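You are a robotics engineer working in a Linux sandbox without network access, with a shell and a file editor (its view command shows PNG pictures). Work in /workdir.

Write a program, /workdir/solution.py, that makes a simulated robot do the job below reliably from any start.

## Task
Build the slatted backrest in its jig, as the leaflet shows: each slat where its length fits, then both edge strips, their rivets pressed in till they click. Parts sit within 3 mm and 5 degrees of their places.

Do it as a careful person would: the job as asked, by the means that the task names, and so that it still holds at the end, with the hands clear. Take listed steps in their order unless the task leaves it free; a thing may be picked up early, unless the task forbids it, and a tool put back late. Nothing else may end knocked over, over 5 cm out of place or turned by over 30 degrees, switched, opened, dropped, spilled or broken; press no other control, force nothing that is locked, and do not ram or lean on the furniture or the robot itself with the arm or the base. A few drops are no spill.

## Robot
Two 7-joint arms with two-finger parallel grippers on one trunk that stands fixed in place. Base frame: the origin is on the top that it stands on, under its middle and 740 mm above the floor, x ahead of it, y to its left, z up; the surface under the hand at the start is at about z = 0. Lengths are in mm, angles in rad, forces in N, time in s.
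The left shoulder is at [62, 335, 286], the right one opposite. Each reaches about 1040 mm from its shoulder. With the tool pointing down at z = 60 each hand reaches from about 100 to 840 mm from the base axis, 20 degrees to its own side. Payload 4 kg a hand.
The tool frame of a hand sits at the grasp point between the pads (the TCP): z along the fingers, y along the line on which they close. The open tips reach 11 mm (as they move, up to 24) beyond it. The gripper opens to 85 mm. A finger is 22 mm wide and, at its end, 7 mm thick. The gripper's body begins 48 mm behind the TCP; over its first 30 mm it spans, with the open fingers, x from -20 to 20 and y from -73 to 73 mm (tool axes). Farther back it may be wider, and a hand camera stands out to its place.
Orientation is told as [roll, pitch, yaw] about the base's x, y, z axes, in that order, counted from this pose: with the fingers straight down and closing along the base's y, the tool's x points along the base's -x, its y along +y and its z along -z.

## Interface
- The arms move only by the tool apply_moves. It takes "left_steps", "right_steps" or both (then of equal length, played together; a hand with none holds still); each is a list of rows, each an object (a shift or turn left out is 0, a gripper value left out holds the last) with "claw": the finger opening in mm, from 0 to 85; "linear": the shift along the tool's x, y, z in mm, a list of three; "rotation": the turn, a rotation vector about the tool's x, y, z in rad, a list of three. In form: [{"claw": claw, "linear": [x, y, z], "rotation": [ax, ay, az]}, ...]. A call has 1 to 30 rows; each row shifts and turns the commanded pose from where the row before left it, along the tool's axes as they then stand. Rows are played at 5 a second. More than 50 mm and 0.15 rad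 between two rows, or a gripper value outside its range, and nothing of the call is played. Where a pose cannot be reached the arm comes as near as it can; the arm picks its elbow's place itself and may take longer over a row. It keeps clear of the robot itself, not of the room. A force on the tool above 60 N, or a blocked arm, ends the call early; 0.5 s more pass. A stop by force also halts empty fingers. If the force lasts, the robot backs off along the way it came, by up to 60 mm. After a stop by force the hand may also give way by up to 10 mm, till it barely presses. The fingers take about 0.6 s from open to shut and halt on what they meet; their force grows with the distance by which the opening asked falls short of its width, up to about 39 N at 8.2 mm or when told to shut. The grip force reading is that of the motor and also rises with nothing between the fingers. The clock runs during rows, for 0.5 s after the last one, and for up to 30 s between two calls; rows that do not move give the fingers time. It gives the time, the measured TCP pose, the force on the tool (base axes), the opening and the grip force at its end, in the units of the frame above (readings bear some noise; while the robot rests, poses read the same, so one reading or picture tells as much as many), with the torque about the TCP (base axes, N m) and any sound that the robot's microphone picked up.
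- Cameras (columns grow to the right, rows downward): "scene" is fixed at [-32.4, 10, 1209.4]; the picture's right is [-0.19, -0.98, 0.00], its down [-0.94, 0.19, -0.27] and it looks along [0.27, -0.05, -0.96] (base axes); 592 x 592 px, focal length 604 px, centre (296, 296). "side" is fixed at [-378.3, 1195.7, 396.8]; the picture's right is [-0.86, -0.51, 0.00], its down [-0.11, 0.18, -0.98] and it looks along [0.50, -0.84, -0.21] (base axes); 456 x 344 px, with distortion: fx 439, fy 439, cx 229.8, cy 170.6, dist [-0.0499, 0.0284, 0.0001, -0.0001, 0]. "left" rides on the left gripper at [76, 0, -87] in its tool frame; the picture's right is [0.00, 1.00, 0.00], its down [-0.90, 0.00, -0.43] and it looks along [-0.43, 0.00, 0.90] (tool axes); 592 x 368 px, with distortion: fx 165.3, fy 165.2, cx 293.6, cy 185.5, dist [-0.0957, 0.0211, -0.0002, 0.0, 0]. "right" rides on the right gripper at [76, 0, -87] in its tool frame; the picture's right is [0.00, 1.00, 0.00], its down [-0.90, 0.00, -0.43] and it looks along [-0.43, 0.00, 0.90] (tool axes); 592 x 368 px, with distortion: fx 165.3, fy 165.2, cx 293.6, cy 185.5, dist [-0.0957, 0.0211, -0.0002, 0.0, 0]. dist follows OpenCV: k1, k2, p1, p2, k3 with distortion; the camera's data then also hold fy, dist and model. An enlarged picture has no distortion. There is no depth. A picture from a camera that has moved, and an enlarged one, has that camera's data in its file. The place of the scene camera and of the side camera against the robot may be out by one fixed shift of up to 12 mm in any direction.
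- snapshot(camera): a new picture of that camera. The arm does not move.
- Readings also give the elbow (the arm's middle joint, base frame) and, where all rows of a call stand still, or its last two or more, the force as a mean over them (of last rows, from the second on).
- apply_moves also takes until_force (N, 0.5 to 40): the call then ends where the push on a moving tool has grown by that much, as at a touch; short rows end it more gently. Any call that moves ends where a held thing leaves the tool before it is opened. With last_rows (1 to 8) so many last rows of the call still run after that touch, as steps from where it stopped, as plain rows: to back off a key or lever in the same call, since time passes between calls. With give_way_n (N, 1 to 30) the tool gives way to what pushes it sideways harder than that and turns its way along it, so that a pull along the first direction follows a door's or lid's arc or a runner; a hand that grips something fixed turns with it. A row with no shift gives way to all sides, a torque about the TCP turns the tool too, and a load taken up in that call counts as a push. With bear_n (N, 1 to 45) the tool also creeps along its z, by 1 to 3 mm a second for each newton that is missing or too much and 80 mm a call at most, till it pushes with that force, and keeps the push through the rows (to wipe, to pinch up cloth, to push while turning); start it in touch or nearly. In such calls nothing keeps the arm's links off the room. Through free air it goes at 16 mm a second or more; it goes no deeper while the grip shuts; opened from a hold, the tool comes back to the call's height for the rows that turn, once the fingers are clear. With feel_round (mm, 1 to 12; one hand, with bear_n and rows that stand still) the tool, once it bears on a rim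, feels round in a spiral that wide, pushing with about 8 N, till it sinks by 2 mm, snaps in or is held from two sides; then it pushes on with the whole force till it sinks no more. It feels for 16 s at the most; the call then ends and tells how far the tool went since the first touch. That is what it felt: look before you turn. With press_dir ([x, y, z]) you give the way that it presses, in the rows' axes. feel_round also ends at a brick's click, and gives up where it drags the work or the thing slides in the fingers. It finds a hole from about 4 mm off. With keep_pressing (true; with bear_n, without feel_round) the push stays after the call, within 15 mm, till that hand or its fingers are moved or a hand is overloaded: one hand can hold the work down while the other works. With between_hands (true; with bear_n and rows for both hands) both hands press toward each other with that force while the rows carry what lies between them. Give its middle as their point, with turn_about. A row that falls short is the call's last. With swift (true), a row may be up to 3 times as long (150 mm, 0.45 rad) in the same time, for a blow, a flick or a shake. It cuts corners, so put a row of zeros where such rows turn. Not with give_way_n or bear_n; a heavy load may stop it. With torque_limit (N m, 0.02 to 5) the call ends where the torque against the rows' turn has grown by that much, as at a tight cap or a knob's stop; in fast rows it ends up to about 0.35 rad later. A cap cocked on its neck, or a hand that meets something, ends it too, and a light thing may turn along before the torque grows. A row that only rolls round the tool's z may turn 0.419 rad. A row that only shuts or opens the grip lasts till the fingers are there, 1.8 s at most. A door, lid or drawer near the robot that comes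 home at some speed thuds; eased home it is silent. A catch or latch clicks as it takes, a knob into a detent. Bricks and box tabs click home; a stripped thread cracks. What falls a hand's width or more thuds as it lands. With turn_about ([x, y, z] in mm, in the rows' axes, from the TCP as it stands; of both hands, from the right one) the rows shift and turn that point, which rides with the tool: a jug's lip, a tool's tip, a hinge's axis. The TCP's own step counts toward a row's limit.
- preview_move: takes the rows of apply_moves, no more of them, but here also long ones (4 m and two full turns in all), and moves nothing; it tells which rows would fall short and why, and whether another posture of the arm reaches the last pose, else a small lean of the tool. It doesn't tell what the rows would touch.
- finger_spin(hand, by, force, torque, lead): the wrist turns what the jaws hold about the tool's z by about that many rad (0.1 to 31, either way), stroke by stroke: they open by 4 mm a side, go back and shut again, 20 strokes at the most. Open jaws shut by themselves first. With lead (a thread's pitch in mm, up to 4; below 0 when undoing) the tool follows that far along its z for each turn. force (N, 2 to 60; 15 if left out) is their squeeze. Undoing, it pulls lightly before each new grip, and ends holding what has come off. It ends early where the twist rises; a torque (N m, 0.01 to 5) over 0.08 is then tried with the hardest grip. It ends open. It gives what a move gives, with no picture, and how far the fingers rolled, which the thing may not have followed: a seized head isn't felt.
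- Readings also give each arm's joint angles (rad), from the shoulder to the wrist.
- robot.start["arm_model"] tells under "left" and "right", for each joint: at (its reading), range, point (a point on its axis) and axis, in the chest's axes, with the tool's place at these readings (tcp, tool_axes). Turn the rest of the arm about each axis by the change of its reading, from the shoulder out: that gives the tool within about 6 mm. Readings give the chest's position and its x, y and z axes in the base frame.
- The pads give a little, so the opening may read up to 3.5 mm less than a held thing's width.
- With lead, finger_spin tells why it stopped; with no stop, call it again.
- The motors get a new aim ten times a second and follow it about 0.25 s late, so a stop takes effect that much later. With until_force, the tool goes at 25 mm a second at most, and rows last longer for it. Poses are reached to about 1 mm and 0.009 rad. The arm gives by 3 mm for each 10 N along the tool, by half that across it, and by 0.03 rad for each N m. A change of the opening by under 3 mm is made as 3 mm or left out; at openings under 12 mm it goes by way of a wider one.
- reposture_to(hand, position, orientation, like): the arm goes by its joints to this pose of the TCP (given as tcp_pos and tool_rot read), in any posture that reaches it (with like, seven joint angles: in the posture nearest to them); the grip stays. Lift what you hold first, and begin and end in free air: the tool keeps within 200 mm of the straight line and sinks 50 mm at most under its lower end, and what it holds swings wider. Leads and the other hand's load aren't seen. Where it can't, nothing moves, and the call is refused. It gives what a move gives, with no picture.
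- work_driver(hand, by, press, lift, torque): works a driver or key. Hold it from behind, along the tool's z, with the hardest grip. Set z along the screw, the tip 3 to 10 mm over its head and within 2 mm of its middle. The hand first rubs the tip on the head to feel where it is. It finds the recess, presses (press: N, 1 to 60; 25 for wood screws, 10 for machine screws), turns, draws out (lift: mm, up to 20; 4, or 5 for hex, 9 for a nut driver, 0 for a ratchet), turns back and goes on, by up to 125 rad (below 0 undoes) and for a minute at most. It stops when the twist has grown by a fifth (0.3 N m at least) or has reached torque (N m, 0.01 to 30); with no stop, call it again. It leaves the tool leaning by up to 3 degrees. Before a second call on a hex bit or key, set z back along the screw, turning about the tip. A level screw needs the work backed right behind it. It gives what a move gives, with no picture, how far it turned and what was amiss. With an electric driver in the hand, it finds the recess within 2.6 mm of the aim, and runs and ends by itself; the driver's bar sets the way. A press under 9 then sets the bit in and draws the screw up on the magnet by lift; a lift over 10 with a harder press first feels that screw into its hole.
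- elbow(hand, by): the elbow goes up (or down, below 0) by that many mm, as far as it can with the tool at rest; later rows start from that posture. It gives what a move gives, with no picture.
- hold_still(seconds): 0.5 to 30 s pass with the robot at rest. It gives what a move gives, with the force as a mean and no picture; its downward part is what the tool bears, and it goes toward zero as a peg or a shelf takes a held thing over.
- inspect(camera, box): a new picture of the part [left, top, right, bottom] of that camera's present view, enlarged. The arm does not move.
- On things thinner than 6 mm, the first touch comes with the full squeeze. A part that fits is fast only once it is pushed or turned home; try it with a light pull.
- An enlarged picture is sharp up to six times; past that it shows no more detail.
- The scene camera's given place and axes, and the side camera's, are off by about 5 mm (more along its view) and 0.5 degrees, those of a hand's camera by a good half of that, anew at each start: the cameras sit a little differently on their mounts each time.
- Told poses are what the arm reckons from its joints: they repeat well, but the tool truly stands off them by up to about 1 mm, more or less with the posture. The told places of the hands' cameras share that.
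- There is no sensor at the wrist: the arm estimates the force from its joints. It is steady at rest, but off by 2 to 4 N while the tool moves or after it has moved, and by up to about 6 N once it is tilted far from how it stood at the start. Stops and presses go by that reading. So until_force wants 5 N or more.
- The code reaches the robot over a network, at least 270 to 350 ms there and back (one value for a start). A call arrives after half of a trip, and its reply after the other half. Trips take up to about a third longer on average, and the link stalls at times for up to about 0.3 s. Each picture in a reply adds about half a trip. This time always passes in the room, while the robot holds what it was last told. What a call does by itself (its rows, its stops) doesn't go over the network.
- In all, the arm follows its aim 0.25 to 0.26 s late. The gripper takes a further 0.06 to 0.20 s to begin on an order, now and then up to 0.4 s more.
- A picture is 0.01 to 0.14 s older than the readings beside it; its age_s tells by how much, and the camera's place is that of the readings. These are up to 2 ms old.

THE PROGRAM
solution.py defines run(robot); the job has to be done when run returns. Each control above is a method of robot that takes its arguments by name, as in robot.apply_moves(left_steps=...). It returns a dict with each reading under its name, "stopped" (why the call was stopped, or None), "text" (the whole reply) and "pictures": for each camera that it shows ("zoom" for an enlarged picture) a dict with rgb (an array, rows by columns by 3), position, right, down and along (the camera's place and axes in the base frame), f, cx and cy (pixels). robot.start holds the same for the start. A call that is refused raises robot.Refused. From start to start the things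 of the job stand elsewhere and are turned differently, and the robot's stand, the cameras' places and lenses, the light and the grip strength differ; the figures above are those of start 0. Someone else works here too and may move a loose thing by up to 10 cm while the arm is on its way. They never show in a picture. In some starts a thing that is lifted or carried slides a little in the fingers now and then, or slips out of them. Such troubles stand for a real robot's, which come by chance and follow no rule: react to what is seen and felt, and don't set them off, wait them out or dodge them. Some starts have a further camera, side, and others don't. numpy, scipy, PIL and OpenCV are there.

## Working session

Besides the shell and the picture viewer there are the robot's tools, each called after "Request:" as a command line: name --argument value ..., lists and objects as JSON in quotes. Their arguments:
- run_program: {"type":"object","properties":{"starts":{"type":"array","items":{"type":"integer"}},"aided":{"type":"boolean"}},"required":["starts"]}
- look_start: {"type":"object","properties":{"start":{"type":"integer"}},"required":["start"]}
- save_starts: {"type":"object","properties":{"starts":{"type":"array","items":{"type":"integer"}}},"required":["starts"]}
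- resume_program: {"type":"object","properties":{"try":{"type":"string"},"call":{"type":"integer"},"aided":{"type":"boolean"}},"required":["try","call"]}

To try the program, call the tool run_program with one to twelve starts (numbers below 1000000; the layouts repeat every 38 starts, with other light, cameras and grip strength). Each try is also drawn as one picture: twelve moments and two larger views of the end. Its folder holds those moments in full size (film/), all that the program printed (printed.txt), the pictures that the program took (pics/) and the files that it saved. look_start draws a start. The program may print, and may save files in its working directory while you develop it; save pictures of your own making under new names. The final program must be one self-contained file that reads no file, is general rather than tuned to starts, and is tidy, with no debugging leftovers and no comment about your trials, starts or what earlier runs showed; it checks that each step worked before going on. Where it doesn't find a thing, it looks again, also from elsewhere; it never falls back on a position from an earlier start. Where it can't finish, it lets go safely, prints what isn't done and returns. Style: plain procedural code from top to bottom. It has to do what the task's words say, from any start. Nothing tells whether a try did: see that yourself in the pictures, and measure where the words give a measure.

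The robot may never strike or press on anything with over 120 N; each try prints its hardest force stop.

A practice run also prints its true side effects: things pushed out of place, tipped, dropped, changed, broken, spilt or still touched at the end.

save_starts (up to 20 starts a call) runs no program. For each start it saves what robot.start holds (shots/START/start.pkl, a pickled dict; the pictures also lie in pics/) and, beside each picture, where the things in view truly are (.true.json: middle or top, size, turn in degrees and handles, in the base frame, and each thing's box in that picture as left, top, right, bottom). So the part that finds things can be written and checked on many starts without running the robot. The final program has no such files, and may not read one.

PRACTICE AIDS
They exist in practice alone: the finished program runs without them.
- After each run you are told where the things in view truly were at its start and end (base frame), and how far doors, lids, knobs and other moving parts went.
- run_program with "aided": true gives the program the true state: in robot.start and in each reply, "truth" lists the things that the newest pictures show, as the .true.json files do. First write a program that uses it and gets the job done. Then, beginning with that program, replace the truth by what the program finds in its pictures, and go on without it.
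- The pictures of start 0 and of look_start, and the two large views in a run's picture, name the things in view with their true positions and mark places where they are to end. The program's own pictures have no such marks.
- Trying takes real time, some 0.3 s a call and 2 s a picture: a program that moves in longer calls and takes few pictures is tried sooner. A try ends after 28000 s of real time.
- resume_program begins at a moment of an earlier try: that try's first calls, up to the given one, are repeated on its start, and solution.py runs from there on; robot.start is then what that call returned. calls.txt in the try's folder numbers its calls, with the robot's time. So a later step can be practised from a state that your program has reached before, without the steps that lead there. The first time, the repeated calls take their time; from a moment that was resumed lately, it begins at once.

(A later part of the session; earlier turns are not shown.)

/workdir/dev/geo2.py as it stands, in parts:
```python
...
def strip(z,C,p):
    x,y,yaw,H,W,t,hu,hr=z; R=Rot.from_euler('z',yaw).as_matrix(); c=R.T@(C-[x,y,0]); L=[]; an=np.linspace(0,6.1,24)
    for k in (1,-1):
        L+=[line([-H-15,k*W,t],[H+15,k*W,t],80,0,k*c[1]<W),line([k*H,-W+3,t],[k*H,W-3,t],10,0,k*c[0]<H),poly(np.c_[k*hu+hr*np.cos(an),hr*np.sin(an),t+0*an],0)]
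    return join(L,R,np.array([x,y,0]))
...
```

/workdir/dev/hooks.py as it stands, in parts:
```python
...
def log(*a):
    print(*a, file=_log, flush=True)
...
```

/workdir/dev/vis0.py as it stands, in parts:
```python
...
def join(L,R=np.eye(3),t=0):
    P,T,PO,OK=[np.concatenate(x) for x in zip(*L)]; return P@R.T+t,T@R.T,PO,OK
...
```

View /workdir/view/a.png

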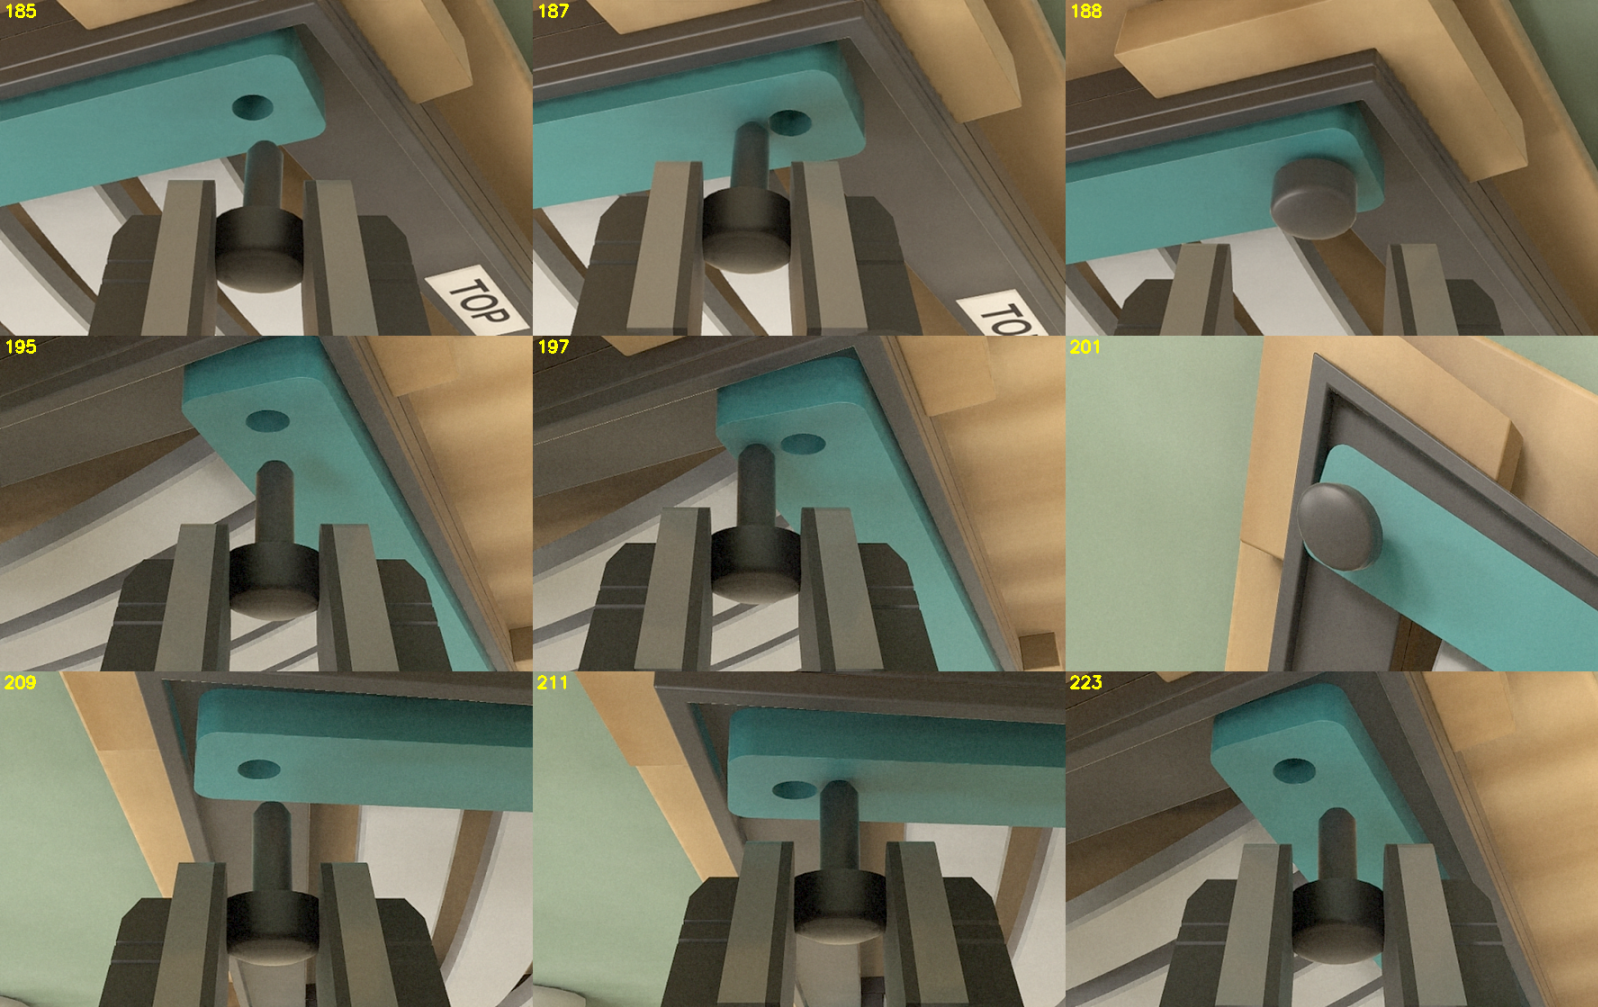

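```bash
cd /workdir; cat > /tmp/t17.py <<'EOF'
import os,re,numpy as np
for run in sorted(os.listdir('runs')):
    if run[:3] not in ('042','046','047','050','054','057'): continue
    L=open(f'runs/{run}/log.txt').read().splitlines()
    for i,l in enumerate(L):
        if re.match(r'!!!! strip.*not lie in its seat',l) or re.match(r"reviewed \['",l):
            mis=[x.strip()[7:] for x in L[max(0,i-6):i] if 'misfit' in x][-2 if 'rev' in l else -1:]
            nxt=[]
            for x in L[i+2:]:
                if x.startswith('==') or x.startswith('reviewed'): break
                if 'misfit' in x and not nxt: nxt.append(x.strip()[7:])
                if x.startswith('took') or 'take Setback' in x: nxt.append('TOOK '+x[-28:]); break
            print(run,l[:22],re.sub(' +',' ',' '.join(mis)),'=>',re.sub(' +',' ',' '.join(nxt)))
EOF
python /tmp/t17.py | cut -c1-260; cat runs/04[2-9]*/log.txt runs/05*/log.txt | grep '^took' | sed -E 's/took ([a-z]+)[0-9]? .*open ([0-9]+) width ([0-9.]+).*/\1 \3/' | sort -k1,1 -k2,2n | uniq -c | awk '{printf "%s:%s x%s; ", $2,$3,$1}'
```

```text
042_start59 !!!! strip 2 the part  [1.54 1.21] [1.43 0.73 0.85 0.03 0.17 0.13] => [1.16 0.14] [ 1.09 0.36 0. 0.04 -0.06 -1.87]
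042_start80 !!!! strip 1 the part  [0.93 6.77] [ -0.91 0.05 3.98 179.85 -1.3 0.17] => [0.9 0.07] [ -0.58 0.57 0. 179.8 0.03 -1.6 ]
046_start63 !!!! strip 2 the part  [1.27 5.25] [ -1.29 0.14 2.94 -179.88 1.07 0.04] => [0.44 0.52] [ -0.39 -0.18 0.34 179.93 -0.08 -0.79]
046_start64 !!!! strip 2 the part  [0.8 5.39] [ 0.61 0.45 2.41 -0.21 -1.39 -0.21] => [0.9 0.01] [ 0.65 -0.14 -0.01 -0.31 0.01 -2.39]
046_start70 !!!! strip 2 the part  [1.56 3.63] [-1.64 0.4 3.09 -0.01 -0.25 -0.13] => [ 1.09 -0.92] [ -1.08 -0.1 -1.12 -179.98 0.09 1.24]
046_start78 !!!! strip 2 the part  [2.13 5.94] [-2.1 0.06 3.22 0.28 -1.27 0.11] => [0.79 0.01] [-0.75 -0.28 -0.13 -0.03 -0.06 0.56]
047_start115 !!!! strip 1 the part  [0.36 7.4 ] [-0.35 -0.07 4.17 -0.05 1.5 -0.04] => [ 0.7 -0.06] [ 0.01 0.4 -0.23 -0.14 0.08 0.42]
047_start117 !!!! strip 1 the part  [0.81 6.09] [ -0.82 -0.13 3.71 179.88 -1.11 0.25] => [ 0.66 -0.82] [ -0.62 0.04 -1.11 179.9 0.14 0.97]
047_start130 !!!! strip 2 the part  [0.59 4.78] [ -0.61 0.33 3.27 179.92 0.7 -0.18] => [1.15 0.78] [ -0.21 0.58 0.7 179.74 -0.04 -1.79]
050_start170 !!!! strip 1 the part  [0.79 5.01] [ -0.81 -0.06 3.17 179.98 -0.86 0.39] => [0.43 0.12] [ -0.44 -0.18 0.08 179.93 0.02 2.34]
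050_start172 !!!! strip 2 the part  [0.54 5.89] [ 0.14 0.4 2.49 0.08 1.58 -0.1 ] => [0.85 0.28] [-0.1 -0.02 0.24 0.4 -0.02 -2.34]
050_start174 !!!! strip 2 the part  [0.81 5.47] [ -0.68 0.19 3.17 179.76 1.07 0.01] => [0.52 0.03] [ -0.39 -0.01 -0.01 179.78 0.02 1.03]
050_start178 !!!! strip 1 the part  [0.84 4.83] [ 0.59 0.22 3.01 -0.24 -0.85 0.2 ] => [0.37 0.82] [ 0.17 0.35 0.4 -0. 0.19 -0.97]
054_start156 !!!! strip 1 the part  [0.75 5.2 ] [ -0.68 0.15 3.34 -179.87 -0.86 0.3 ] => [ 0.7 -0.01] [ -0.12 0.52 -0.42 -179.91 -0.19 -2.31]
054_start158 !!!! strip 2 the part  [0.76 6.06] [ -0.42 0.44 2.72 179.88 1.56 0.11] => [0.89 0.46] [ -0.08 -0.66 0.29 179.88 -0.08 1.54]
054_start159 !!!! strip 1 the part  [1.5 4.25] [-1.53 -0.15 2.71 0.03 0.72 -0.46] => [1.47 0.63] [-1.37 0.58 0.27 0.04 0.17 2.28]
054_start165 !!!! strip 2 the part  [0.68 4.76] [-0.6 -0.11 2.8 -0.16 0.91 0.33] => [0.76 1.06] [-0.15 -0.33 0.37 -0.22 0.32 -1.77]
054_start168 !!!! strip 1 the part  [0.2 5.71] [-0.2 0.03 3.31 -0.07 1.12 0.2 ] => [0.51 0.29] [ 0.17 -0.27 0.25 -0.13 0.02 -2.49]
054_start179 !!!! strip 2 the part  [0.74 4.87] [-0.67 0.48 2.93 -0.07 -0.9 -0.26] => [ 0.64 -0.18] [-0.32 0.1 -0.22 -0.23 0.02 -0.53]
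057_start230 !!!! strip 2 the part  [0.76 5.38] [-0.4 0.45 4.11 0.12 0.59 0.4 ] => [0.61 0.29] [ 0.08 0.47 0.28 0.08 -0.01 2.49]
057_start232 !!!! strip 1 the part  [1.12 5.71] [ -0.39 0.45 2.01 -179.65 -1.72 -0.13] => [ 1.27 -0.2 ] [ -0.96 0.99 -0.42 -179.78 -0.1 -2.88]
057_start232 !!!! strip 2 the part  [1.64 3.76] [-1.65 0.13 1.93 -0.06 -0.85 -0.22] => [ 0.51 -0.84] [ -0.44 -0.4 -0.99 179.98 -0.07 3.57]
057_start233 !!!! strip 1 the part  [0.33 4.65] [-0.29 0.02 2.79 0.07 0.87 -0.54] => [0.44 0.18] [-0.05 0.45 0.18 0. -0. 0.53]
057_start236 !!!! strip 2 the part  [1.57 3.15] [ -1.68 0.68 2.09 179.92 0.49 -0.17] => [1.2 0.66] [ -1.2 0.26 0.37 179.83 -0.14 2.25]
057_start238 reviewed ['strip 1'] [ 2.79 -0.17] [-2.74 -0.1 -0.84 -0.32 0.31 1.13] [0.83 0.22] [-0.71 -0.16 0.07 -0.27 0.07 -0.4 ] => [2.29 0.23] [-2.26 -0.1 0.14 -0.23 0.04 -2.51] TOOK the fingers pic 152 t 711.5
rivet:5.9 x3; rivet:6.0 x1; rivet:6.1 x2; rivet:6.7 x1; rivet:8.0 x1; rivet:13.9 x3; rivet:14.0 x3; rivet:14.1 x3; rivet:14.3 x60; rivet:14.4 x171; rivet:14.5 x56; rivet:14.7 x101; rivet:14.8 x210; rivet:14.9 x26; rivet:15.0 x5; rivet:15.1 x1; rivet:15.2 x6; rivet:15.5 x3; rivet:15.6 x10; rivet:15.7 x2; rivet:16.0 x1; rivet:23.6 x1; rivet:23.9 x7; rivet:24.0 x17; rivet:24.1 x6; rivet:24.3 x1; rivet:24.4 x10; rivet:24.5 x7; rivet:26.0 x1; slat:7.4 x1; slat:7.5 x2; slat:7.6 x1; slat:19.5 x1; slat:19.6 x2; slat:19.8 x8; slat:19.9 x108; slat:20.0 x354; slat:20.1 x70; slat:20.2 x9; slat:21.2 x1; strip:23.4 x8; strip:23.5 x49; strip:23.6 x73; strip:23.7 x46; strip:23.8 x6; strip:24.0 x1; 
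```

```bash
cd /workdir; ls src dev; wc -l src/*; cat src/a_base.py
```

```text
dev:
_state.py
build.py
col.py
core0.py
ed.py
f.py
g.py
geo1.pkl
geo1.py
geo2.py
geo3.py
hooks.py
kin0.py
l.sh
layout.py
lib0.py
lib1.py
mont.py
off.py
one.py
r1.py
resume.py
t1.py
t2.py
t3.py
t4.py
t5.py
t6.py
t7.py
t8.py
t9.py
truth.py
unused.py
v.py
vis0.py
x1.py
x10.py
x2.py
x3.py
x4.py
x5.py
x6.py
x7.py
x8.py
x9.py

src:
a_base.py
b_motion.py
c_vision.py
d_find.py
e_grips.py
f_seats.py
z_run.py
   270 src/a_base.py
   361 src/b_motion.py
   250 src/c_vision.py
   594 src/d_find.py
   277 src/e_grips.py
   186 src/f_seats.py
   178 src/z_run.py
  2116 total
"""Build the slatted backrest: seven slats, two edge strips and four push rivets.

The hand cameras find and measure everything by fitting the outlines of the known parts to the
pictures. Lengths are in mm and angles in rad; a pose is a 4 x 4 matrix in the base frame.
"""
import contextlib
import functools
import heapq
import itertools
from types import SimpleNamespace

import cv2
import numpy as np
from numpy.linalg import inv, norm
from scipy import ndimage
from scipy.spatial.transform import Rotation

HANDS = ("right", "left")
UP = np.array([0.0, 0.0, 1.0])

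# The parts. The frame's x points to its TOP end, and its z counts from the face under the strips.
SLAT_LENGTHS = 229.25 + 9.55 * np.arange(7)
SLAT_WIDTH, SLAT_PAD, SLAT_THICK, SLAT_HEIGHT, SLAT_TAPER = 20.0, 19.0, 7.5, 27.0, 1.4
STRIP_LENGTH, STRIP_WIDTH, STRIP_THICK, STRIP_HOLE = 246.2, 24.0, 8.0, 112.6
HEAD_RADIUS, HEAD_THICK, DOME, SHANK_RADIUS, SHANK = 7.45, 6.0, 2.4, 2.9, 16.0
RIVET_SLANT = 0.3  # Of a rivet that rests on its tip and the edge of its head.
FRAME_END, FRAME_SIDE, FRAME_TAPER, FRAME_HEIGHT, FRAME_RIM = 130.1, 142.15, 0.17, 24.2, 3.35
POCKET_PITCH, POCKET_DEPTH, POCKET_PLAY = 28.0, 7.5, 0.55
HOLES = np.array([[111, -106.1, 0], [-111, -143.9, 0], [111, 106.1, 0], [-111, 143.9, 0]])
FEELING_PLACES = [(1.6, 0), (-1.6, 0), (0.8, 1.4), (-0.8, 1.4), (-0.8, -1.4), (0.8, -1.4), (2.4, -1.4), (3.2, 0),
                  (2.4, 1.4), (-2.4, 1.4), (-3.2, 0), (-2.4, -1.4), (0, 0)]  # Where a rivet seeks its hole.

# The arms. SIGNS turns joint readings into turns about z, y, z, y, z, y, z from the shoulder out.
SHOULDER = {"right": np.array([60.0, -330.0, 285.7]), "left": np.array([60.0, 330.0, 285.7])}
SIGNS = {"right": np.array([1, 1, -1, 1, -1, 1, -1]), "left": np.array([-1, 1, 1, 1, 1, 1, 1])}
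UPPER_ARM, FOREARM, WRIST, LINK_RADIUS, ARM_GAP = 420.8, 314.4, 309.4, 62, 165
JOINT_LOW = np.array([-2.2, -2.0, -2.9, 0.45, -1.6, 0.15, -2.85])
JOINT_HIGH = np.array([2.2, 2.0, 2.9, 2.49, 1.6, 1.9, 2.85])
CAMERA_AT = np.array([76.0, 0.0, -87.0])
FLIP = np.diag([-1.0, 1.0, -1.0, 1.0])  # The tool's axes at told angles of zero.

# The height map. The work stays LOW. What is not seen to be table counts as TALL, and what lies beyond as a WALL.
MAP_ORIGIN, MAP_SIZE = np.array([-300, -1200]), (1300, 2300)
TABLE, LOW, TALL, WALL = -1.0, 80.0, 280.0, 3000.0
POSTS = [((0, 0), 58), ((60, -330), 50), ((60, 330), 50)]  # The robot's trunk and the feet of its arms.

# All that is known during a run; run() fills it.
job = SimpleNamespace()


class Setback(Exception):
    """A step did not work; the part in question is to be looked for and tried again."""


# ---------------------------------------------------------------------------------------- poses

def pose(at=(0, 0, 0), heading=0.0, pitch=0.0, roll=0.0):
    result = np.eye(4)
    result[:3, :3] = Rotation.from_euler("ZYX", [heading, pitch, roll]).as_matrix()
    result[:3, 3] = at
    return result


def tool_pose(at, heading, lean=0.0):
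    """Fingers down with the camera on the side of heading; a positive lean raises the camera."""
    return pose(at, heading, -lean, np.pi)


def nudge(change):
    """The pose made of a shift and a rotation vector."""
    result = np.eye(4)
    result[:3, :3] = cv2.Rodrigues(np.array(change[3:6], float))[0]
    result[:3, 3] = change[:3]
    return result


def moved(base, shift):
    result = base.copy()
    result[:3, 3] += shift
    return result


def apply(base, points):
    return np.asarray(points, float) @ base[:3, :3].T + base[:3, 3]


def heading_of(vector):
    return np.arctan2(vector[1], vector[0])


def towards(heading):
    return np.array([np.cos(heading), np.sin(heading), 0.0])


def wrap(angle):
    return (angle + np.pi) % (2 * np.pi) - np.pi


def unit(vectors):
    return vectors / np.maximum(norm(vectors, axis=-1, keepdims=True), 1e-9)


# --------------------------------------------------------------------------------------- shapes
# A shape has convex pieces (its volume) and edge samples. A sample holds a point, the edge's
# direction and the normals of the two faces that meet there. It is seen where just one of the
# faces looks at the camera; the lip of a dark hollow is seen wherever its first face does.

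def edge(start, end, first, second, step, lip=False):
    start, end = np.asarray(start, float), np.asarray(end, float)
    count = max(1, round(norm(end - start) / step))
    points = start + (np.arange(count)[:, None] + 0.5) / count * (end - start)
    return np.c_[points, np.tile(np.r_[unit(end - start), first, second, lip], (count, 1))]


def ring(radius, count):
    angles = np.arange(count) * 2 * np.pi / count
    return radius * np.c_[np.cos(angles), np.sin(angles), np.zeros(count)]


def hole_lip(centre, radius, face):
    points = centre + ring(radius, 20)
    return [edge(a, b, face, unit(centre - (a + b) / 2), 9, True)
            for a, b in zip(points, np.roll(points, -1, 0))]


def prism_edges(outline, depth, step):
    """Edges of an outline, listed anticlockwise about depth, that is swept along depth."""
    axis = unit(depth)
    ends = np.roll(outline, -1, 0)
    sides = unit(np.cross(ends - outline, axis))
    edges = []
    for a, b, side, before in zip(outline, ends, sides, np.roll(sides, 1, 0)):
        edges += [edge(a, b, -axis, side, step), edge(a + depth, b + depth, axis, side, step),
                  edge(a, a + depth, side, before, step / 2)]
    return edges


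def box(xs, ys, zs):
    return np.array(list(itertools.product(xs, ys, zs)), float)


def make_shape(colour, pieces, edges, **sizes):
    return SimpleNamespace(colour=colour, pieces=pieces, points=np.vstack(pieces), edges=np.vstack(edges), **sizes)


def bar_skin(length, width, thick, top, count=233):
    """Points spread evenly over the four long faces of a bar, with their normals. top(x) is its upper face."""
    x = ((np.arange(count) + 0.5) / count - 0.5) * length
    corners = np.cumsum([0, width, thick, width, thick])
    round_it = np.arange(count) * 0.618034 % 1 * corners[-1]
    y = np.interp(round_it, corners, np.array([-1, 1, 1, -1, -1]) * width / 2)
    z = np.interp(round_it, corners, [0, 0, -thick, -thick, 0]) + top(x)
    return np.c_[x, y, z, np.array([UP, [0, 1, 0], -UP, [0, -1, 0]])[np.digitize(round_it, corners) - 1]]


def slat_top(length, x):
    """Height of a slat's upper face above its feet."""
    rise = np.maximum(1 - (x / (length / 2 - SLAT_PAD)) ** 2, 0)
    return SLAT_THICK + (SLAT_HEIGHT - SLAT_THICK) * rise


def slat_shape(length):
    """A slat along x, arch up, with its origin between its feet."""
    xs = np.r_[-length / 2, np.linspace(-1, 1, 13) * (length / 2 - SLAT_PAD), length / 2]
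    top = np.c_[xs, np.full(len(xs), -SLAT_WIDTH / 2), slat_top(length, xs)]
    bottom = top - SLAT_THICK * UP
    bottom[[0, -1], 0] += SLAT_TAPER, -SLAT_TAPER
    across = np.array([0, SLAT_WIDTH, 0])
    corners = np.stack([top, bottom, top + across, bottom + across], 1)
    sections = [np.linspace(first, second, 4) for first, second in zip(corners, corners[1:])]
    pieces = [np.vstack(section[k:k + 2]) for section in sections for k in range(3)]
    edges = prism_edges(np.vstack([top, bottom[::-1]]), across, 3)
    skin = bar_skin(length, SLAT_WIDTH, SLAT_THICK, functools.partial(slat_top, length))
    return make_shape("slat", pieces, edges, skin=skin, length=length, width=SLAT_WIDTH, height=SLAT_HEIGHT)


def strip_shape():
    """A strip along x with its origin in the middle of its lower face."""
    corner = ring(5.0, 12)
    outline = np.array([corner[(3 * i + k) % 12] + [sx * (STRIP_LENGTH / 2 - 5), sy * (STRIP_WIDTH / 2 - 5), 0]
                        for i, (sx, sy) in enumerate(((1, 1), (-1, 1), (-1, -1), (1, -1))) for k in range(4)])
    edges = prism_edges(outline, STRIP_THICK * UP, 3)
    for x in (-STRIP_HOLE, STRIP_HOLE):
        edges += hole_lip(np.array([x, 0, STRIP_THICK]), 3.45, UP)
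    xs = np.linspace(-0.5, 0.5, 34) * STRIP_LENGTH
    pieces = [box(pair, (-STRIP_WIDTH / 2, STRIP_WIDTH / 2), (0, STRIP_THICK)) for pair in zip(xs, xs[1:])]
    skin = bar_skin(STRIP_LENGTH, STRIP_WIDTH, STRIP_THICK, lambda x: STRIP_THICK)
    return make_shape("strip", pieces, edges, skin=skin, length=STRIP_LENGTH, width=STRIP_WIDTH, height=STRIP_THICK)


def rivet_shape():
    """A rivet with its origin in the middle of its head and its shank along x."""
    under, tip = HEAD_THICK / 2, HEAD_THICK / 2 + SHANK
    head = [(-under - DOME, 0.01), (-under - 0.8 * DOME, 3.3), (-under - 0.35 * DOME, 6), (-under, HEAD_RADIUS),
            (under, HEAD_RADIUS)]
    shank = [(under, SHANK_RADIUS), (tip - 2, SHANK_RADIUS), (tip, 1.8), (tip, 0.01)]
    circle = np.roll(ring(1.0, 36), 1, 1)
    grid = np.array([radius * circle + [x, 0, 0] for x, radius in head + shank])
    ahead = np.roll(grid, -1, 1)
    faces = unit(np.cross((ahead - grid)[1:] + (ahead - grid)[:-1], grid[1:] - grid[:-1]))
    edges = []
    for i, k in itertools.product(range(len(faces)), range(36)):
        edges.append(edge(grid[i, k], grid[i + 1, k], faces[i, k], faces[i, k - 1], 1.0))
        if i not in (0, len(head)):
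            edges.append(edge(grid[i, k], ahead[i, k], faces[i, k], faces[i - 1, k], 1.0))
    pieces = [grid[:len(head), ::3].reshape(-1, 3), grid[len(head):, ::6].reshape(-1, 3)]
    return make_shape("dark", pieces, edges, length=tip + under + DOME, width=2 * HEAD_RADIUS)


def frame_outline(inset, z):
    end, side = FRAME_END - inset, FRAME_SIDE - inset
    return np.array([[sx * end, sy * (side - FRAME_TAPER * sx * end), z]
                     for sx, sy in ((1, 1), (-1, 1), (-1, -1), (1, -1))])


def frame_shape():
    """The frame's rim, holes and pockets; the pieces also cover the jig and the rivet holder."""
    outer, rim, face, inner = (frame_outline(*a) for a in ((0, FRAME_RIM), (3, FRAME_RIM), (0, 0), (26, 0)))
    pieces, edges, rails = [], [], []
    for i in range(4):
        side = unit(np.cross(outer[i] - outer[i - 1], UP))
        edges.append(edge(outer[i - 1], outer[i], UP, side, 2))
        edges += hole_lip(HOLES[i], 3.33, UP)
        pieces += [np.vstack([a[[i - 1, i]], b[[i - 1, i]]]) for a, b in ((outer, rim), (face, inner))]
        rails.append(np.vstack([outline[[i - 1, i]] * [1, 1, 0] + z * UP for outline in (outer, frame_outline(34, 0))
                                for z in (FRAME_RIM, 9 - FRAME_HEIGHT)]))
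        pieces.append(box(outer[i, 0] + np.sign(outer[i, 0]) * np.array([-43, 13]),
                          outer[i, 1] + np.sign(outer[i, 1]) * np.array([-43, 13 + 6 * (outer[i, 0] > 0)]), [-5]))
    for slot, sy in itertools.product(range(7), (1, -1)):
        x, y = POCKET_PITCH * (3 - slot), sy * (SLAT_LENGTHS[slot] / 2 + POCKET_PLAY)
        half = SLAT_WIDTH / 2 + POCKET_PLAY
        edges.append(edge([x - 8, y, 0], [x + 8, y, 0], UP, [0, -sy, 0], 3, True))
        edges += [edge([x + sx * half, y - 2 * sy, 0], [x + sx * half, y - 13 * sy, 0], UP, [-sx, 0, 0], 3, True)
                  for sx in (1, -1)]
    pieces += [box((-148.5, 148.5), (-184, 184), [9 - FRAME_HEIGHT]),
               box((-125, 65), (-238, -212), [12 - FRAME_HEIGHT])]
    return make_shape("grey", pieces, edges, rails=rails)


def tip_reach(opening):
    """How far the finger tips stand beyond the TCP."""
    return float(np.interp(opening, [0, 20, 40, 60, 85], [24.4, 24.3, 22.6, 19.2, 11.2]))


def gripper_pieces(opening):
    """Pads, fingers, linkages and palm in the tool frame."""
    y, z = opening / 2, tip_reach(opening)
    sections = [(11, [(y, z), (y + 6.5, z), (y + 6.5, z - 38), (y, z - 38)]),
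                (8, [(y + 6, z - 7), (y + 14, z - 8), (y + 14, z - 45), (y + 6, z - 45)]),
                (19.5, [(y, z - 39), (y + 15, z - 36), (24, -88), (6, -88)]),
                (13, [(y + 8, z - 36), (y + 27, z - 42), (y / 4 + 64, z / 2 - 80), (58, -92), (15, -92)])]
    pieces = [np.array([[sx * half, sy * b, c] for sx in (1, -1) for b, c in section])
              for half, section in sections for sy in (1, -1)]
    return pieces + [np.vstack([box((-19, 19), (-15, 15), [-53.5]), box((-30, 30), (-42, 42), [-90])])]


def pad_shape(opening):
    """The camera's side of the two light pads in the tool frame."""
    y, z = opening / 2, tip_reach(opening) - 3.3
    edges = []
    for sy in (1, -1):
        outside = sy * (y + 6.5)
        edges += [edge([11, outside, z - 2], [11, outside, z - 32], [1, 0, 0], [0, sy, 0], 1, True),
                  edge([11, sy * (y + 2), z - 33.95], [11, sy * (y + 6), z - 33.95], [1, 0, 0], -UP, 0.3, True),
                  edge([11, sy * (y + 2), z], [11, sy * (y + 6), z], [1, 0, 0], UP, 0.3)]
    return make_shape("dark", gripper_pieces(opening), edges)


SLATS = [slat_shape(length) for length in SLAT_LENGTHS]
STRIP, RIVET, FRAME = strip_shape(), rivet_shape(), frame_shape()
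```

```bash
cd /workdir; cat src/e_grips.py
```

```text
# ---------------------------------------------------------------------------------- choosing grips

def seating_grips(thing):
    """Grips with which a part can go straight into its seat."""
    shape, grips = thing.shape, []
    if shape is RIVET:
        # The head sits at the finger tips, and the shank slants out of them toward the camera.
        # With the rivet upright, a corner of each finger droops and limits how deep it goes into its hole.
        axis = thing.pose[:3, 0]
        for slant, offset, spare in itertools.product(np.radians((24, 28, 32, 36, 40)), (0, 2, 4, 6), (11, 7, 4)):
            lean, droop = np.arccos(np.clip(-axis[2], -1, 1)) - slant, (11 + offset) * np.sin(slant)
            if lean < 1.1 and droop < 7.3:
                tips = tool_pose(thing.pose[:3, 3], heading_of(axis), lean)
                tool = tips @ pose((offset, 0, 2.5 - tip_reach(shape.width)))
                cost = 0.3 * (droop - 4) + 4 * max(0, lean - 0.95)
                grips.append(SimpleNamespace(cost=cost + 3 / spare, tool=tool, opening=shape.width + spare))
    elif thing.pose[2, 2] > 0.9:
        # Only the thin finger tips fit between the slats, and beside a strip they come down on the rim.
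        for side, lean, offset, less, spare in itertools.product((0, np.pi), (0, 0.15, -0.15, 0.3, -0.3),
                                                                 (12, 25, 0, 40, -15), (0, 1.5), (13, 8, 5)):
            if shape is STRIP:
                top, bite = STRIP_THICK, 5.5 - 11 * abs(lean) - less
            else:
                top = slat_top(shape.length, offset)
                bite = 6.5 - 8 * abs(lean - slat_top(shape.length, offset + 1) + top) - less
            if bite > 3.5:
                tips = thing.pose @ pose(heading=side) @ tool_pose((offset, 0, top - bite), 0, lean)
                cost = abs(offset - 12) / 20 + 5 * abs(lean) + less
                grips.append(SimpleNamespace(cost=cost + 3 / spare, tool=tips @ pose((0, 0, -tip_reach(shape.width))),
                                             opening=shape.width + spare))
    return grips


def shifting_grips(thing):
    """Grips with which a part can at least be lifted and laid down elsewhere."""
    shape, along = thing.shape, heading_of(thing.pose[:3, 0])
    if shape is RIVET:
        # Best across its head; between the jig and the holder the fingers can only close along the gap.
        turns = np.r_[np.arange(16) * np.pi / 8, np.arange(4) * np.pi / 2 + heading_of(job.frame[:3, 0]) - along]
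        lying = abs(thing.pose[2, 0]) < 0.8
        holds = [(lying * (1.5 * abs(np.sin(turn)) + abs(np.sin(2 * turn))), shape.points, turn) for turn in turns]
        offsets, spares, bites = np.arange(-9, 9.1, 1.5), (11, 7, 4), (5.5, 3.5, 2, 0.8)
    else:
        # A slat on its back is taken lightly by an end, so that it can be rolled with its arch on the table.
        on_back = thing.pose[2, 2] < -0.5 and shape is not STRIP
        holds = [(abs(abs(piece[:, 0].mean()) - on_back * (shape.length / 2 - 15)) / 20, piece, turn)
                 for piece in shape.pieces[1::3] for turn in (0, np.pi)]
        offsets, spares, bites = (0, 5, -5), (24, 11, 7, 4), (12, 9, 5.5, 3.5, 2)[2 * on_back:]
    grips, care = [], 1 if is_measured(thing) else 4
    for cost, piece, turn in holds:
        points = apply(thing.pose, piece)
        across = points @ towards(along + turn + np.pi / 2)
        contact = (points[across < across.min() + 1.5].mean(0) + points[across > across.max() - 1.5].mean(0)) / 2
        width = np.ptp(across)
        for lean, bite in itertools.product((0, 0.3, -0.3, 0.55, -0.55), bites):
            tool = tool_pose(contact, along + turn, lean) @ pose((0, 0, bite - tip_reach(width)))
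            grips += [SimpleNamespace(cost=cost + abs(lean) + abs(offset) / 10 + care * (4 / bite + 3 / spare),
                                      tool=moved(tool, offset * tool[:3, 0]), opening=width + spare)
                      for offset in offsets for spare in spares]
    return grips


def obstacles(skip=None):
    """Height maps for work close to things, each with the cost of being clear by no more than its margin."""
    return SimpleNamespace(near=[(cost, height_map(margin, skip)) for cost, margin in ((0, 4), (0.6, 2), (1.5, 1))],
                           travel=travel_map())


def pose_cost(hand, tool, opening, load, maps):
    """The cost of lowering a hand into a pose from above, or None if that cannot be done."""
    points = apply(tool, hand_cloud(round(opening), 2))
    if headroom(points, maps.near[-1][1]) <= 1.2 or (joints := posture(hand, tool)) is None:
        return None
    if hover_over(hand, tool, moving_cloud(opening, load), maps.travel) is None:
        return None
    tightness = next(cost for cost, heights in maps.near if headroom(points, heights) > 1.2)
    return tightness + strain(joints) + setbacks_at(hand, tool)


def best_seating(hand, load, seat, maps):
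    """The best tool pose that has a held part over its seat; its goal is the part's pose in the frame."""
    options = []
    for turn in np.arange(24) * np.pi / 12 if seat.shape is RIVET else (0, np.pi):
        goal = pose(seat.local[:3, 3], turn) @ pose(-seat.local[:3, 3]) @ seat.local
        tool = job.frame @ moved(goal, (SHANK if seat.shape is RIVET else 14) * UP) @ inv(load.pose)
        # A rivet's tip shows best against the length of the strip.
        outward = np.sign(goal[0, 3]) * np.cos(heading_of(job.frame[:3, :3].T @ tool[:3, 0]))
        cost = 0.4 * (1 - outward) * (seat.shape is RIVET)
        options.append(SimpleNamespace(cost=cost, hand=hand, tool=tool, goal=goal))
    return cheapest(options, lambda option, allowed: pose_cost(hand, option.tool, load.shape.width, load, maps))


def best_grip(thing, grips, maps, seat=None):
    """The best of some grips for either hand, or None. With a seat, the hand must get there as well."""
    def judge(grip, allowed):
        cost = pose_cost(grip.hand, grip.tool, grip.opening, None, maps)
        if cost is None or seat is None or cost >= allowed:
            return cost
        load = SimpleNamespace(shape=thing.shape, pose=inv(grip.tool) @ thing.pose)
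        seating = best_seating(grip.hand, load, seat, maps)
        return None if seating is None else cost + seating.total

    return cheapest([SimpleNamespace(hand=hand, **vars(grip)) for grip in grips for hand in job.calibrated], judge)


def best_tipping(thing, maps):
    """The best way to tip over a bar that lies on its side on the open table, or None."""
    shape = thing.shape
    if shape is RIVET or abs(thing.pose[2, 1]) < 0.98:
        return None
    stroke = -unit(thing.pose[:3, 2] * [1, 1, 0]) * (shape.width + SLAT_THICK)
    swept = apply(thing.pose, shape.points) + np.linspace(0, stroke, 4)[:, None]
    if swept[..., 2].min() > 4 or maps.near[0][1][cells(swept)].max() > TABLE:
        return None
    options = []
    for end, side in itertools.product((-1, 1), repeat=2):
        # The tips trail a little and so bear on the front edge alone; flat on top they would only drag the bar.
        corner = apply(thing.pose, [end * (shape.length / 2 - 10), 0, 0]) * [1, 1, 0] + shape.width * UP
        tool = tool_pose(corner, heading_of(side * stroke), -0.33 * side) @ pose((-2 * side, 0, -tip_reach(0)))
        options += [SimpleNamespace(cost=0, hand=hand, tool=tool, stroke=stroke) for hand in job.calibrated]

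    def judge(push, allowed):
        costs = [pose_cost(push.hand, moved(push.tool, shift), 0, None, maps) for shift in (0, stroke - 12 * UP)]
        return None if None in costs else max(costs)

    return cheapest(options, judge)


# ----------------------------------------------------------------------------- taking and putting

def look_again(hand, thing):
    """Measure a part once more from right above it; gives the level move that it needs against its known pose."""
    if thing.shape is RIVET:
        picture = photograph(hand, thing.pose[:3, 3] + ring(25, 4))
        fit = locate_near([picture], RIVET, thing.pose, (1.5, 1.5, 1.5, 1e-6, 0.05, 0.05))
        # One picture hardly tells the distance, but the rivet's height is known.
        fit.pose[:3, 3] = ground_points(picture, project(picture, fit.pose[:3, 3]), thing.pose[2, 3])[0]
    else:
        pictures = [photograph(hand, bar_end(thing.shape, thing.pose, side)) for side in (-1, 1)]
        spread, hidden_by = (2, 2, 0.7, 0.02, 0.005, 0.01), same_colour(thing.shape, job.placed + job.loose)
        fit = match_ends(pictures, locate_near(pictures, thing.shape, thing.pose, spread, hidden_by), spread, hidden_by)
    if fit.share < 0.55 or fit.best_end < 0.3:
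        raise Setback("the part does not lie where it was seen")
    turn = Rotation.from_matrix(fit.pose[:3, :3] @ thing.pose[:3, :3].T).as_rotvec()[2]
    return pose(fit.pose[:3, 3], turn) @ pose(-thing.pose[:3, 3])


def bar_end(shape, where, side):
    return apply(where, box(side * (shape.length / 2 + np.array([-35, 20])), (-24, 24), [0]))


def take(thing, grip):
    """Grip a part and lift it."""
    hand, arm = grip.hand, job.arm[grip.hand]
    job.attempt = grip
    set_fingers(hand, grip.opening)
    approach(hand, grip.tool)
    job.missed_at = middle_of(thing)
    forget(thing)
    tool = look_again(hand, thing) @ grip.tool if is_measured(thing) else grip.tool
    steer(hand, moved(tool, (arm.tool[2, 3] - tool[2, 3]) * UP))
    if lower(hand, arm.tool[2, 3] - tool[2, 3]):
        if arm.tool[2, 3] > tool[2, 3] + 2.5:
            raise Setback("the fingers came down on something")
        rise(hand, 2)  # The tips reach further as the fingers close.
    note(job.robot.apply_moves(**{hand + "_steps": [{"claw": 0.0}]}))
    if arm.opening < 3.5 or arm.squeeze < 10:
        raise Setback("the fingers found nothing")
    arm.load = SimpleNamespace(shape=thing.shape, pose=inv(grip.tool) @ thing.pose, width=arm.opening)
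    job.missed_at = None
    lift_clear(hand)


def release(hand, spare):
    """Open the fingers just enough; gives the part that they held, which counts as a loose one again."""
    arm = job.arm[hand]
    part = SimpleNamespace(shape=arm.load.shape, pose=arm.tool @ arm.load.pose, share=1.0, ends=0.0)
    arm.load = None
    job.loose.append(part)
    note(job.robot.apply_moves(**{hand + "_steps": [{"claw": float(arm.opening + spare)}, {}]}))
    return part


def attitudes(hand):
    """The best ways to hold the hand while it lays its part on the table, with the TCP over the origin.

    A slat on its back is rolled as far as there is room for, so that it falls on its side.
    """
    arm, ways = job.arm[hand], []
    shape = arm.load.shape
    on_back = shape.colour == "slat" and arm.load.pose[2, 2] > 0.7
    for roll in (0, 0.8, -0.8, 0.95, -0.95) if on_back else (0,):
        options = []
        for lean in np.arange(-12, 21) * 0.05:
            tool = pose(roll=roll) @ tool_pose((0, 0, 0), 0, lean)
            part = tool @ arm.load.pose
            heights = apply(part, shape.points)[:, 2]
            height = 0.6 - min(apply(tool, hand_cloud(round(arm.opening + 5), 99))[:, 2].min(), heights.min() + 1)
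            pitch = np.arcsin(np.clip(-part[2, 0], -1, 1))
            cost = 5 * abs(pitch - RIVET_SLANT) if shape is RIVET else 80 * abs(pitch)
            cost += 15 * on_back * (0.95 - abs(roll))
            cost += 0.1 * (heights.mean() + height) + 0.2 * (heights.min() + height) + 0.3 * abs(lean)
            options.append(SimpleNamespace(cost=cost, tool=moved(tool, height * UP), part=moved(part, height * UP)))
        ways += sorted(options, key=lambda option: option.cost)[:3 if shape is RIVET else 1]
    return ways


def cost_of_lying(shape, where, maps):
    """How hard it will be to go on with a part once it has settled from a pose."""
    heading, _, roll = Rotation.from_matrix(where[:3, :3]).as_euler("ZYX")
    pitch, roll = (RIVET_SLANT, 0) if shape is RIVET else (0, round(2 * roll / np.pi) * np.pi / 2)
    lying = SimpleNamespace(shape=shape, pose=on_table(shape, pose(where[:3, 3], heading, pitch, roll)))
    grips = [grip for grip in seating_grips(lying) if grip.opening > shape.width + 10 and grip.cost < 2.4]
    step = best_grip(lying, grips, maps) or best_tipping(lying, maps)
    return 4 if step is None else step.total - step.cost


def drawn_back(tool):
    """A leaning hand's pose once it has drawn back on the level, which also helps a rolled slat over."""
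    return moved(tool, tool[:3, 2] * [-35, -35, 0])


def set_down(hand):
    """Lay the part in the hand on a free spot, as well as can be for taking it again."""
    arm, maps = job.arm[hand], obstacles()
    shape, options = arm.load.shape, []
    spare = 40 if shape is RIVET and arm.opening < 10 else 5  # Behind the pads it only comes out of a wide opening.
    free, roomy = (np.maximum(part_heights(margin), job.room_for_links) <= TABLE for margin in (20, 45))
    spots = box(np.arange(165, 750, 30), SHOULDER[hand][1] + np.arange(-540, 541, 30), [0])
    costs = (norm((spots - job.frame[:3, 3])[:, :2], axis=1) / 150
             + norm((spots - arm.tool[:3, 3])[:, :2], axis=1) / 600
             + sum(1.5 * (norm(spots - used, axis=1) < 60) for used in job.spots))
    headings = np.arange(0, 2 * np.pi, np.pi / (6 if shape is RIVET else 12))
    for way, heading in itertools.product(attitudes(hand), headings):
        turn = pose(heading=heading)
        under = cells(spots[:, None] + apply(turn @ way.part, shape.points[::7]))
        fits, totals = free[under].all(1), costs + way.cost + 1.5 * ~roomy[under].all(1)
        options += [SimpleNamespace(cost=cost, hand=hand, way=way, place=moved(turn, spot))
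                    for spot, cost in zip(spots[fits], totals[fits])]

    def judge(option, allowed):
        option.tool = option.place @ option.way.tool
        cost = pose_cost(hand, option.tool, arm.opening + spare, arm.load, maps)
        if cost is None or pose_cost(hand, drawn_back(option.tool), arm.opening + spare, None, maps) is None:
            return None
        for error in (0, -0.3, 0.3) if shape is RIVET else (0,):
            if cost < allowed:
                cost += cost_of_lying(shape, option.place @ pose(heading=error) @ option.way.part, maps)
        return cost

    job.attempt = spot = cheapest(options, judge)
    if spot is None:
        raise Setback("there is no free spot on the table")
    approach(hand, spot.tool)
    lower(hand, arm.tool[2, 3] - spot.tool[2, 3])
    job.spots.append(spot.place[:3, 3])
    part = release(hand, spare)
    if shape is not RIVET and part.pose[2, 2] < 0.9:
        job.missed_at = middle_of(part)
    slide(hand, drawn_back(arm.aim), 3)
    lift_clear(hand)


def tip_over(thing, push):
    """Roll a bar from its side onto its lower face: the shut finger tips bear on an end and draw it over."""
    hand, arm = push.hand, job.arm[push.hand]
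    job.attempt = push
    set_fingers(hand, 0)
    approach(hand, push.tool)
    job.missed_at = middle_of(thing)
    forget(thing)
    lower(hand, arm.tool[2, 3] - push.tool[2, 3] - 2)
    slide(hand, arm.aim, rest=8, bear_n=8)
    slide(hand, moved(arm.aim, push.stroke), 1.0, bear_n=8)
    arm.aim = arm.tool
    rise(hand, 30, 6)
    lift_clear(hand)
```

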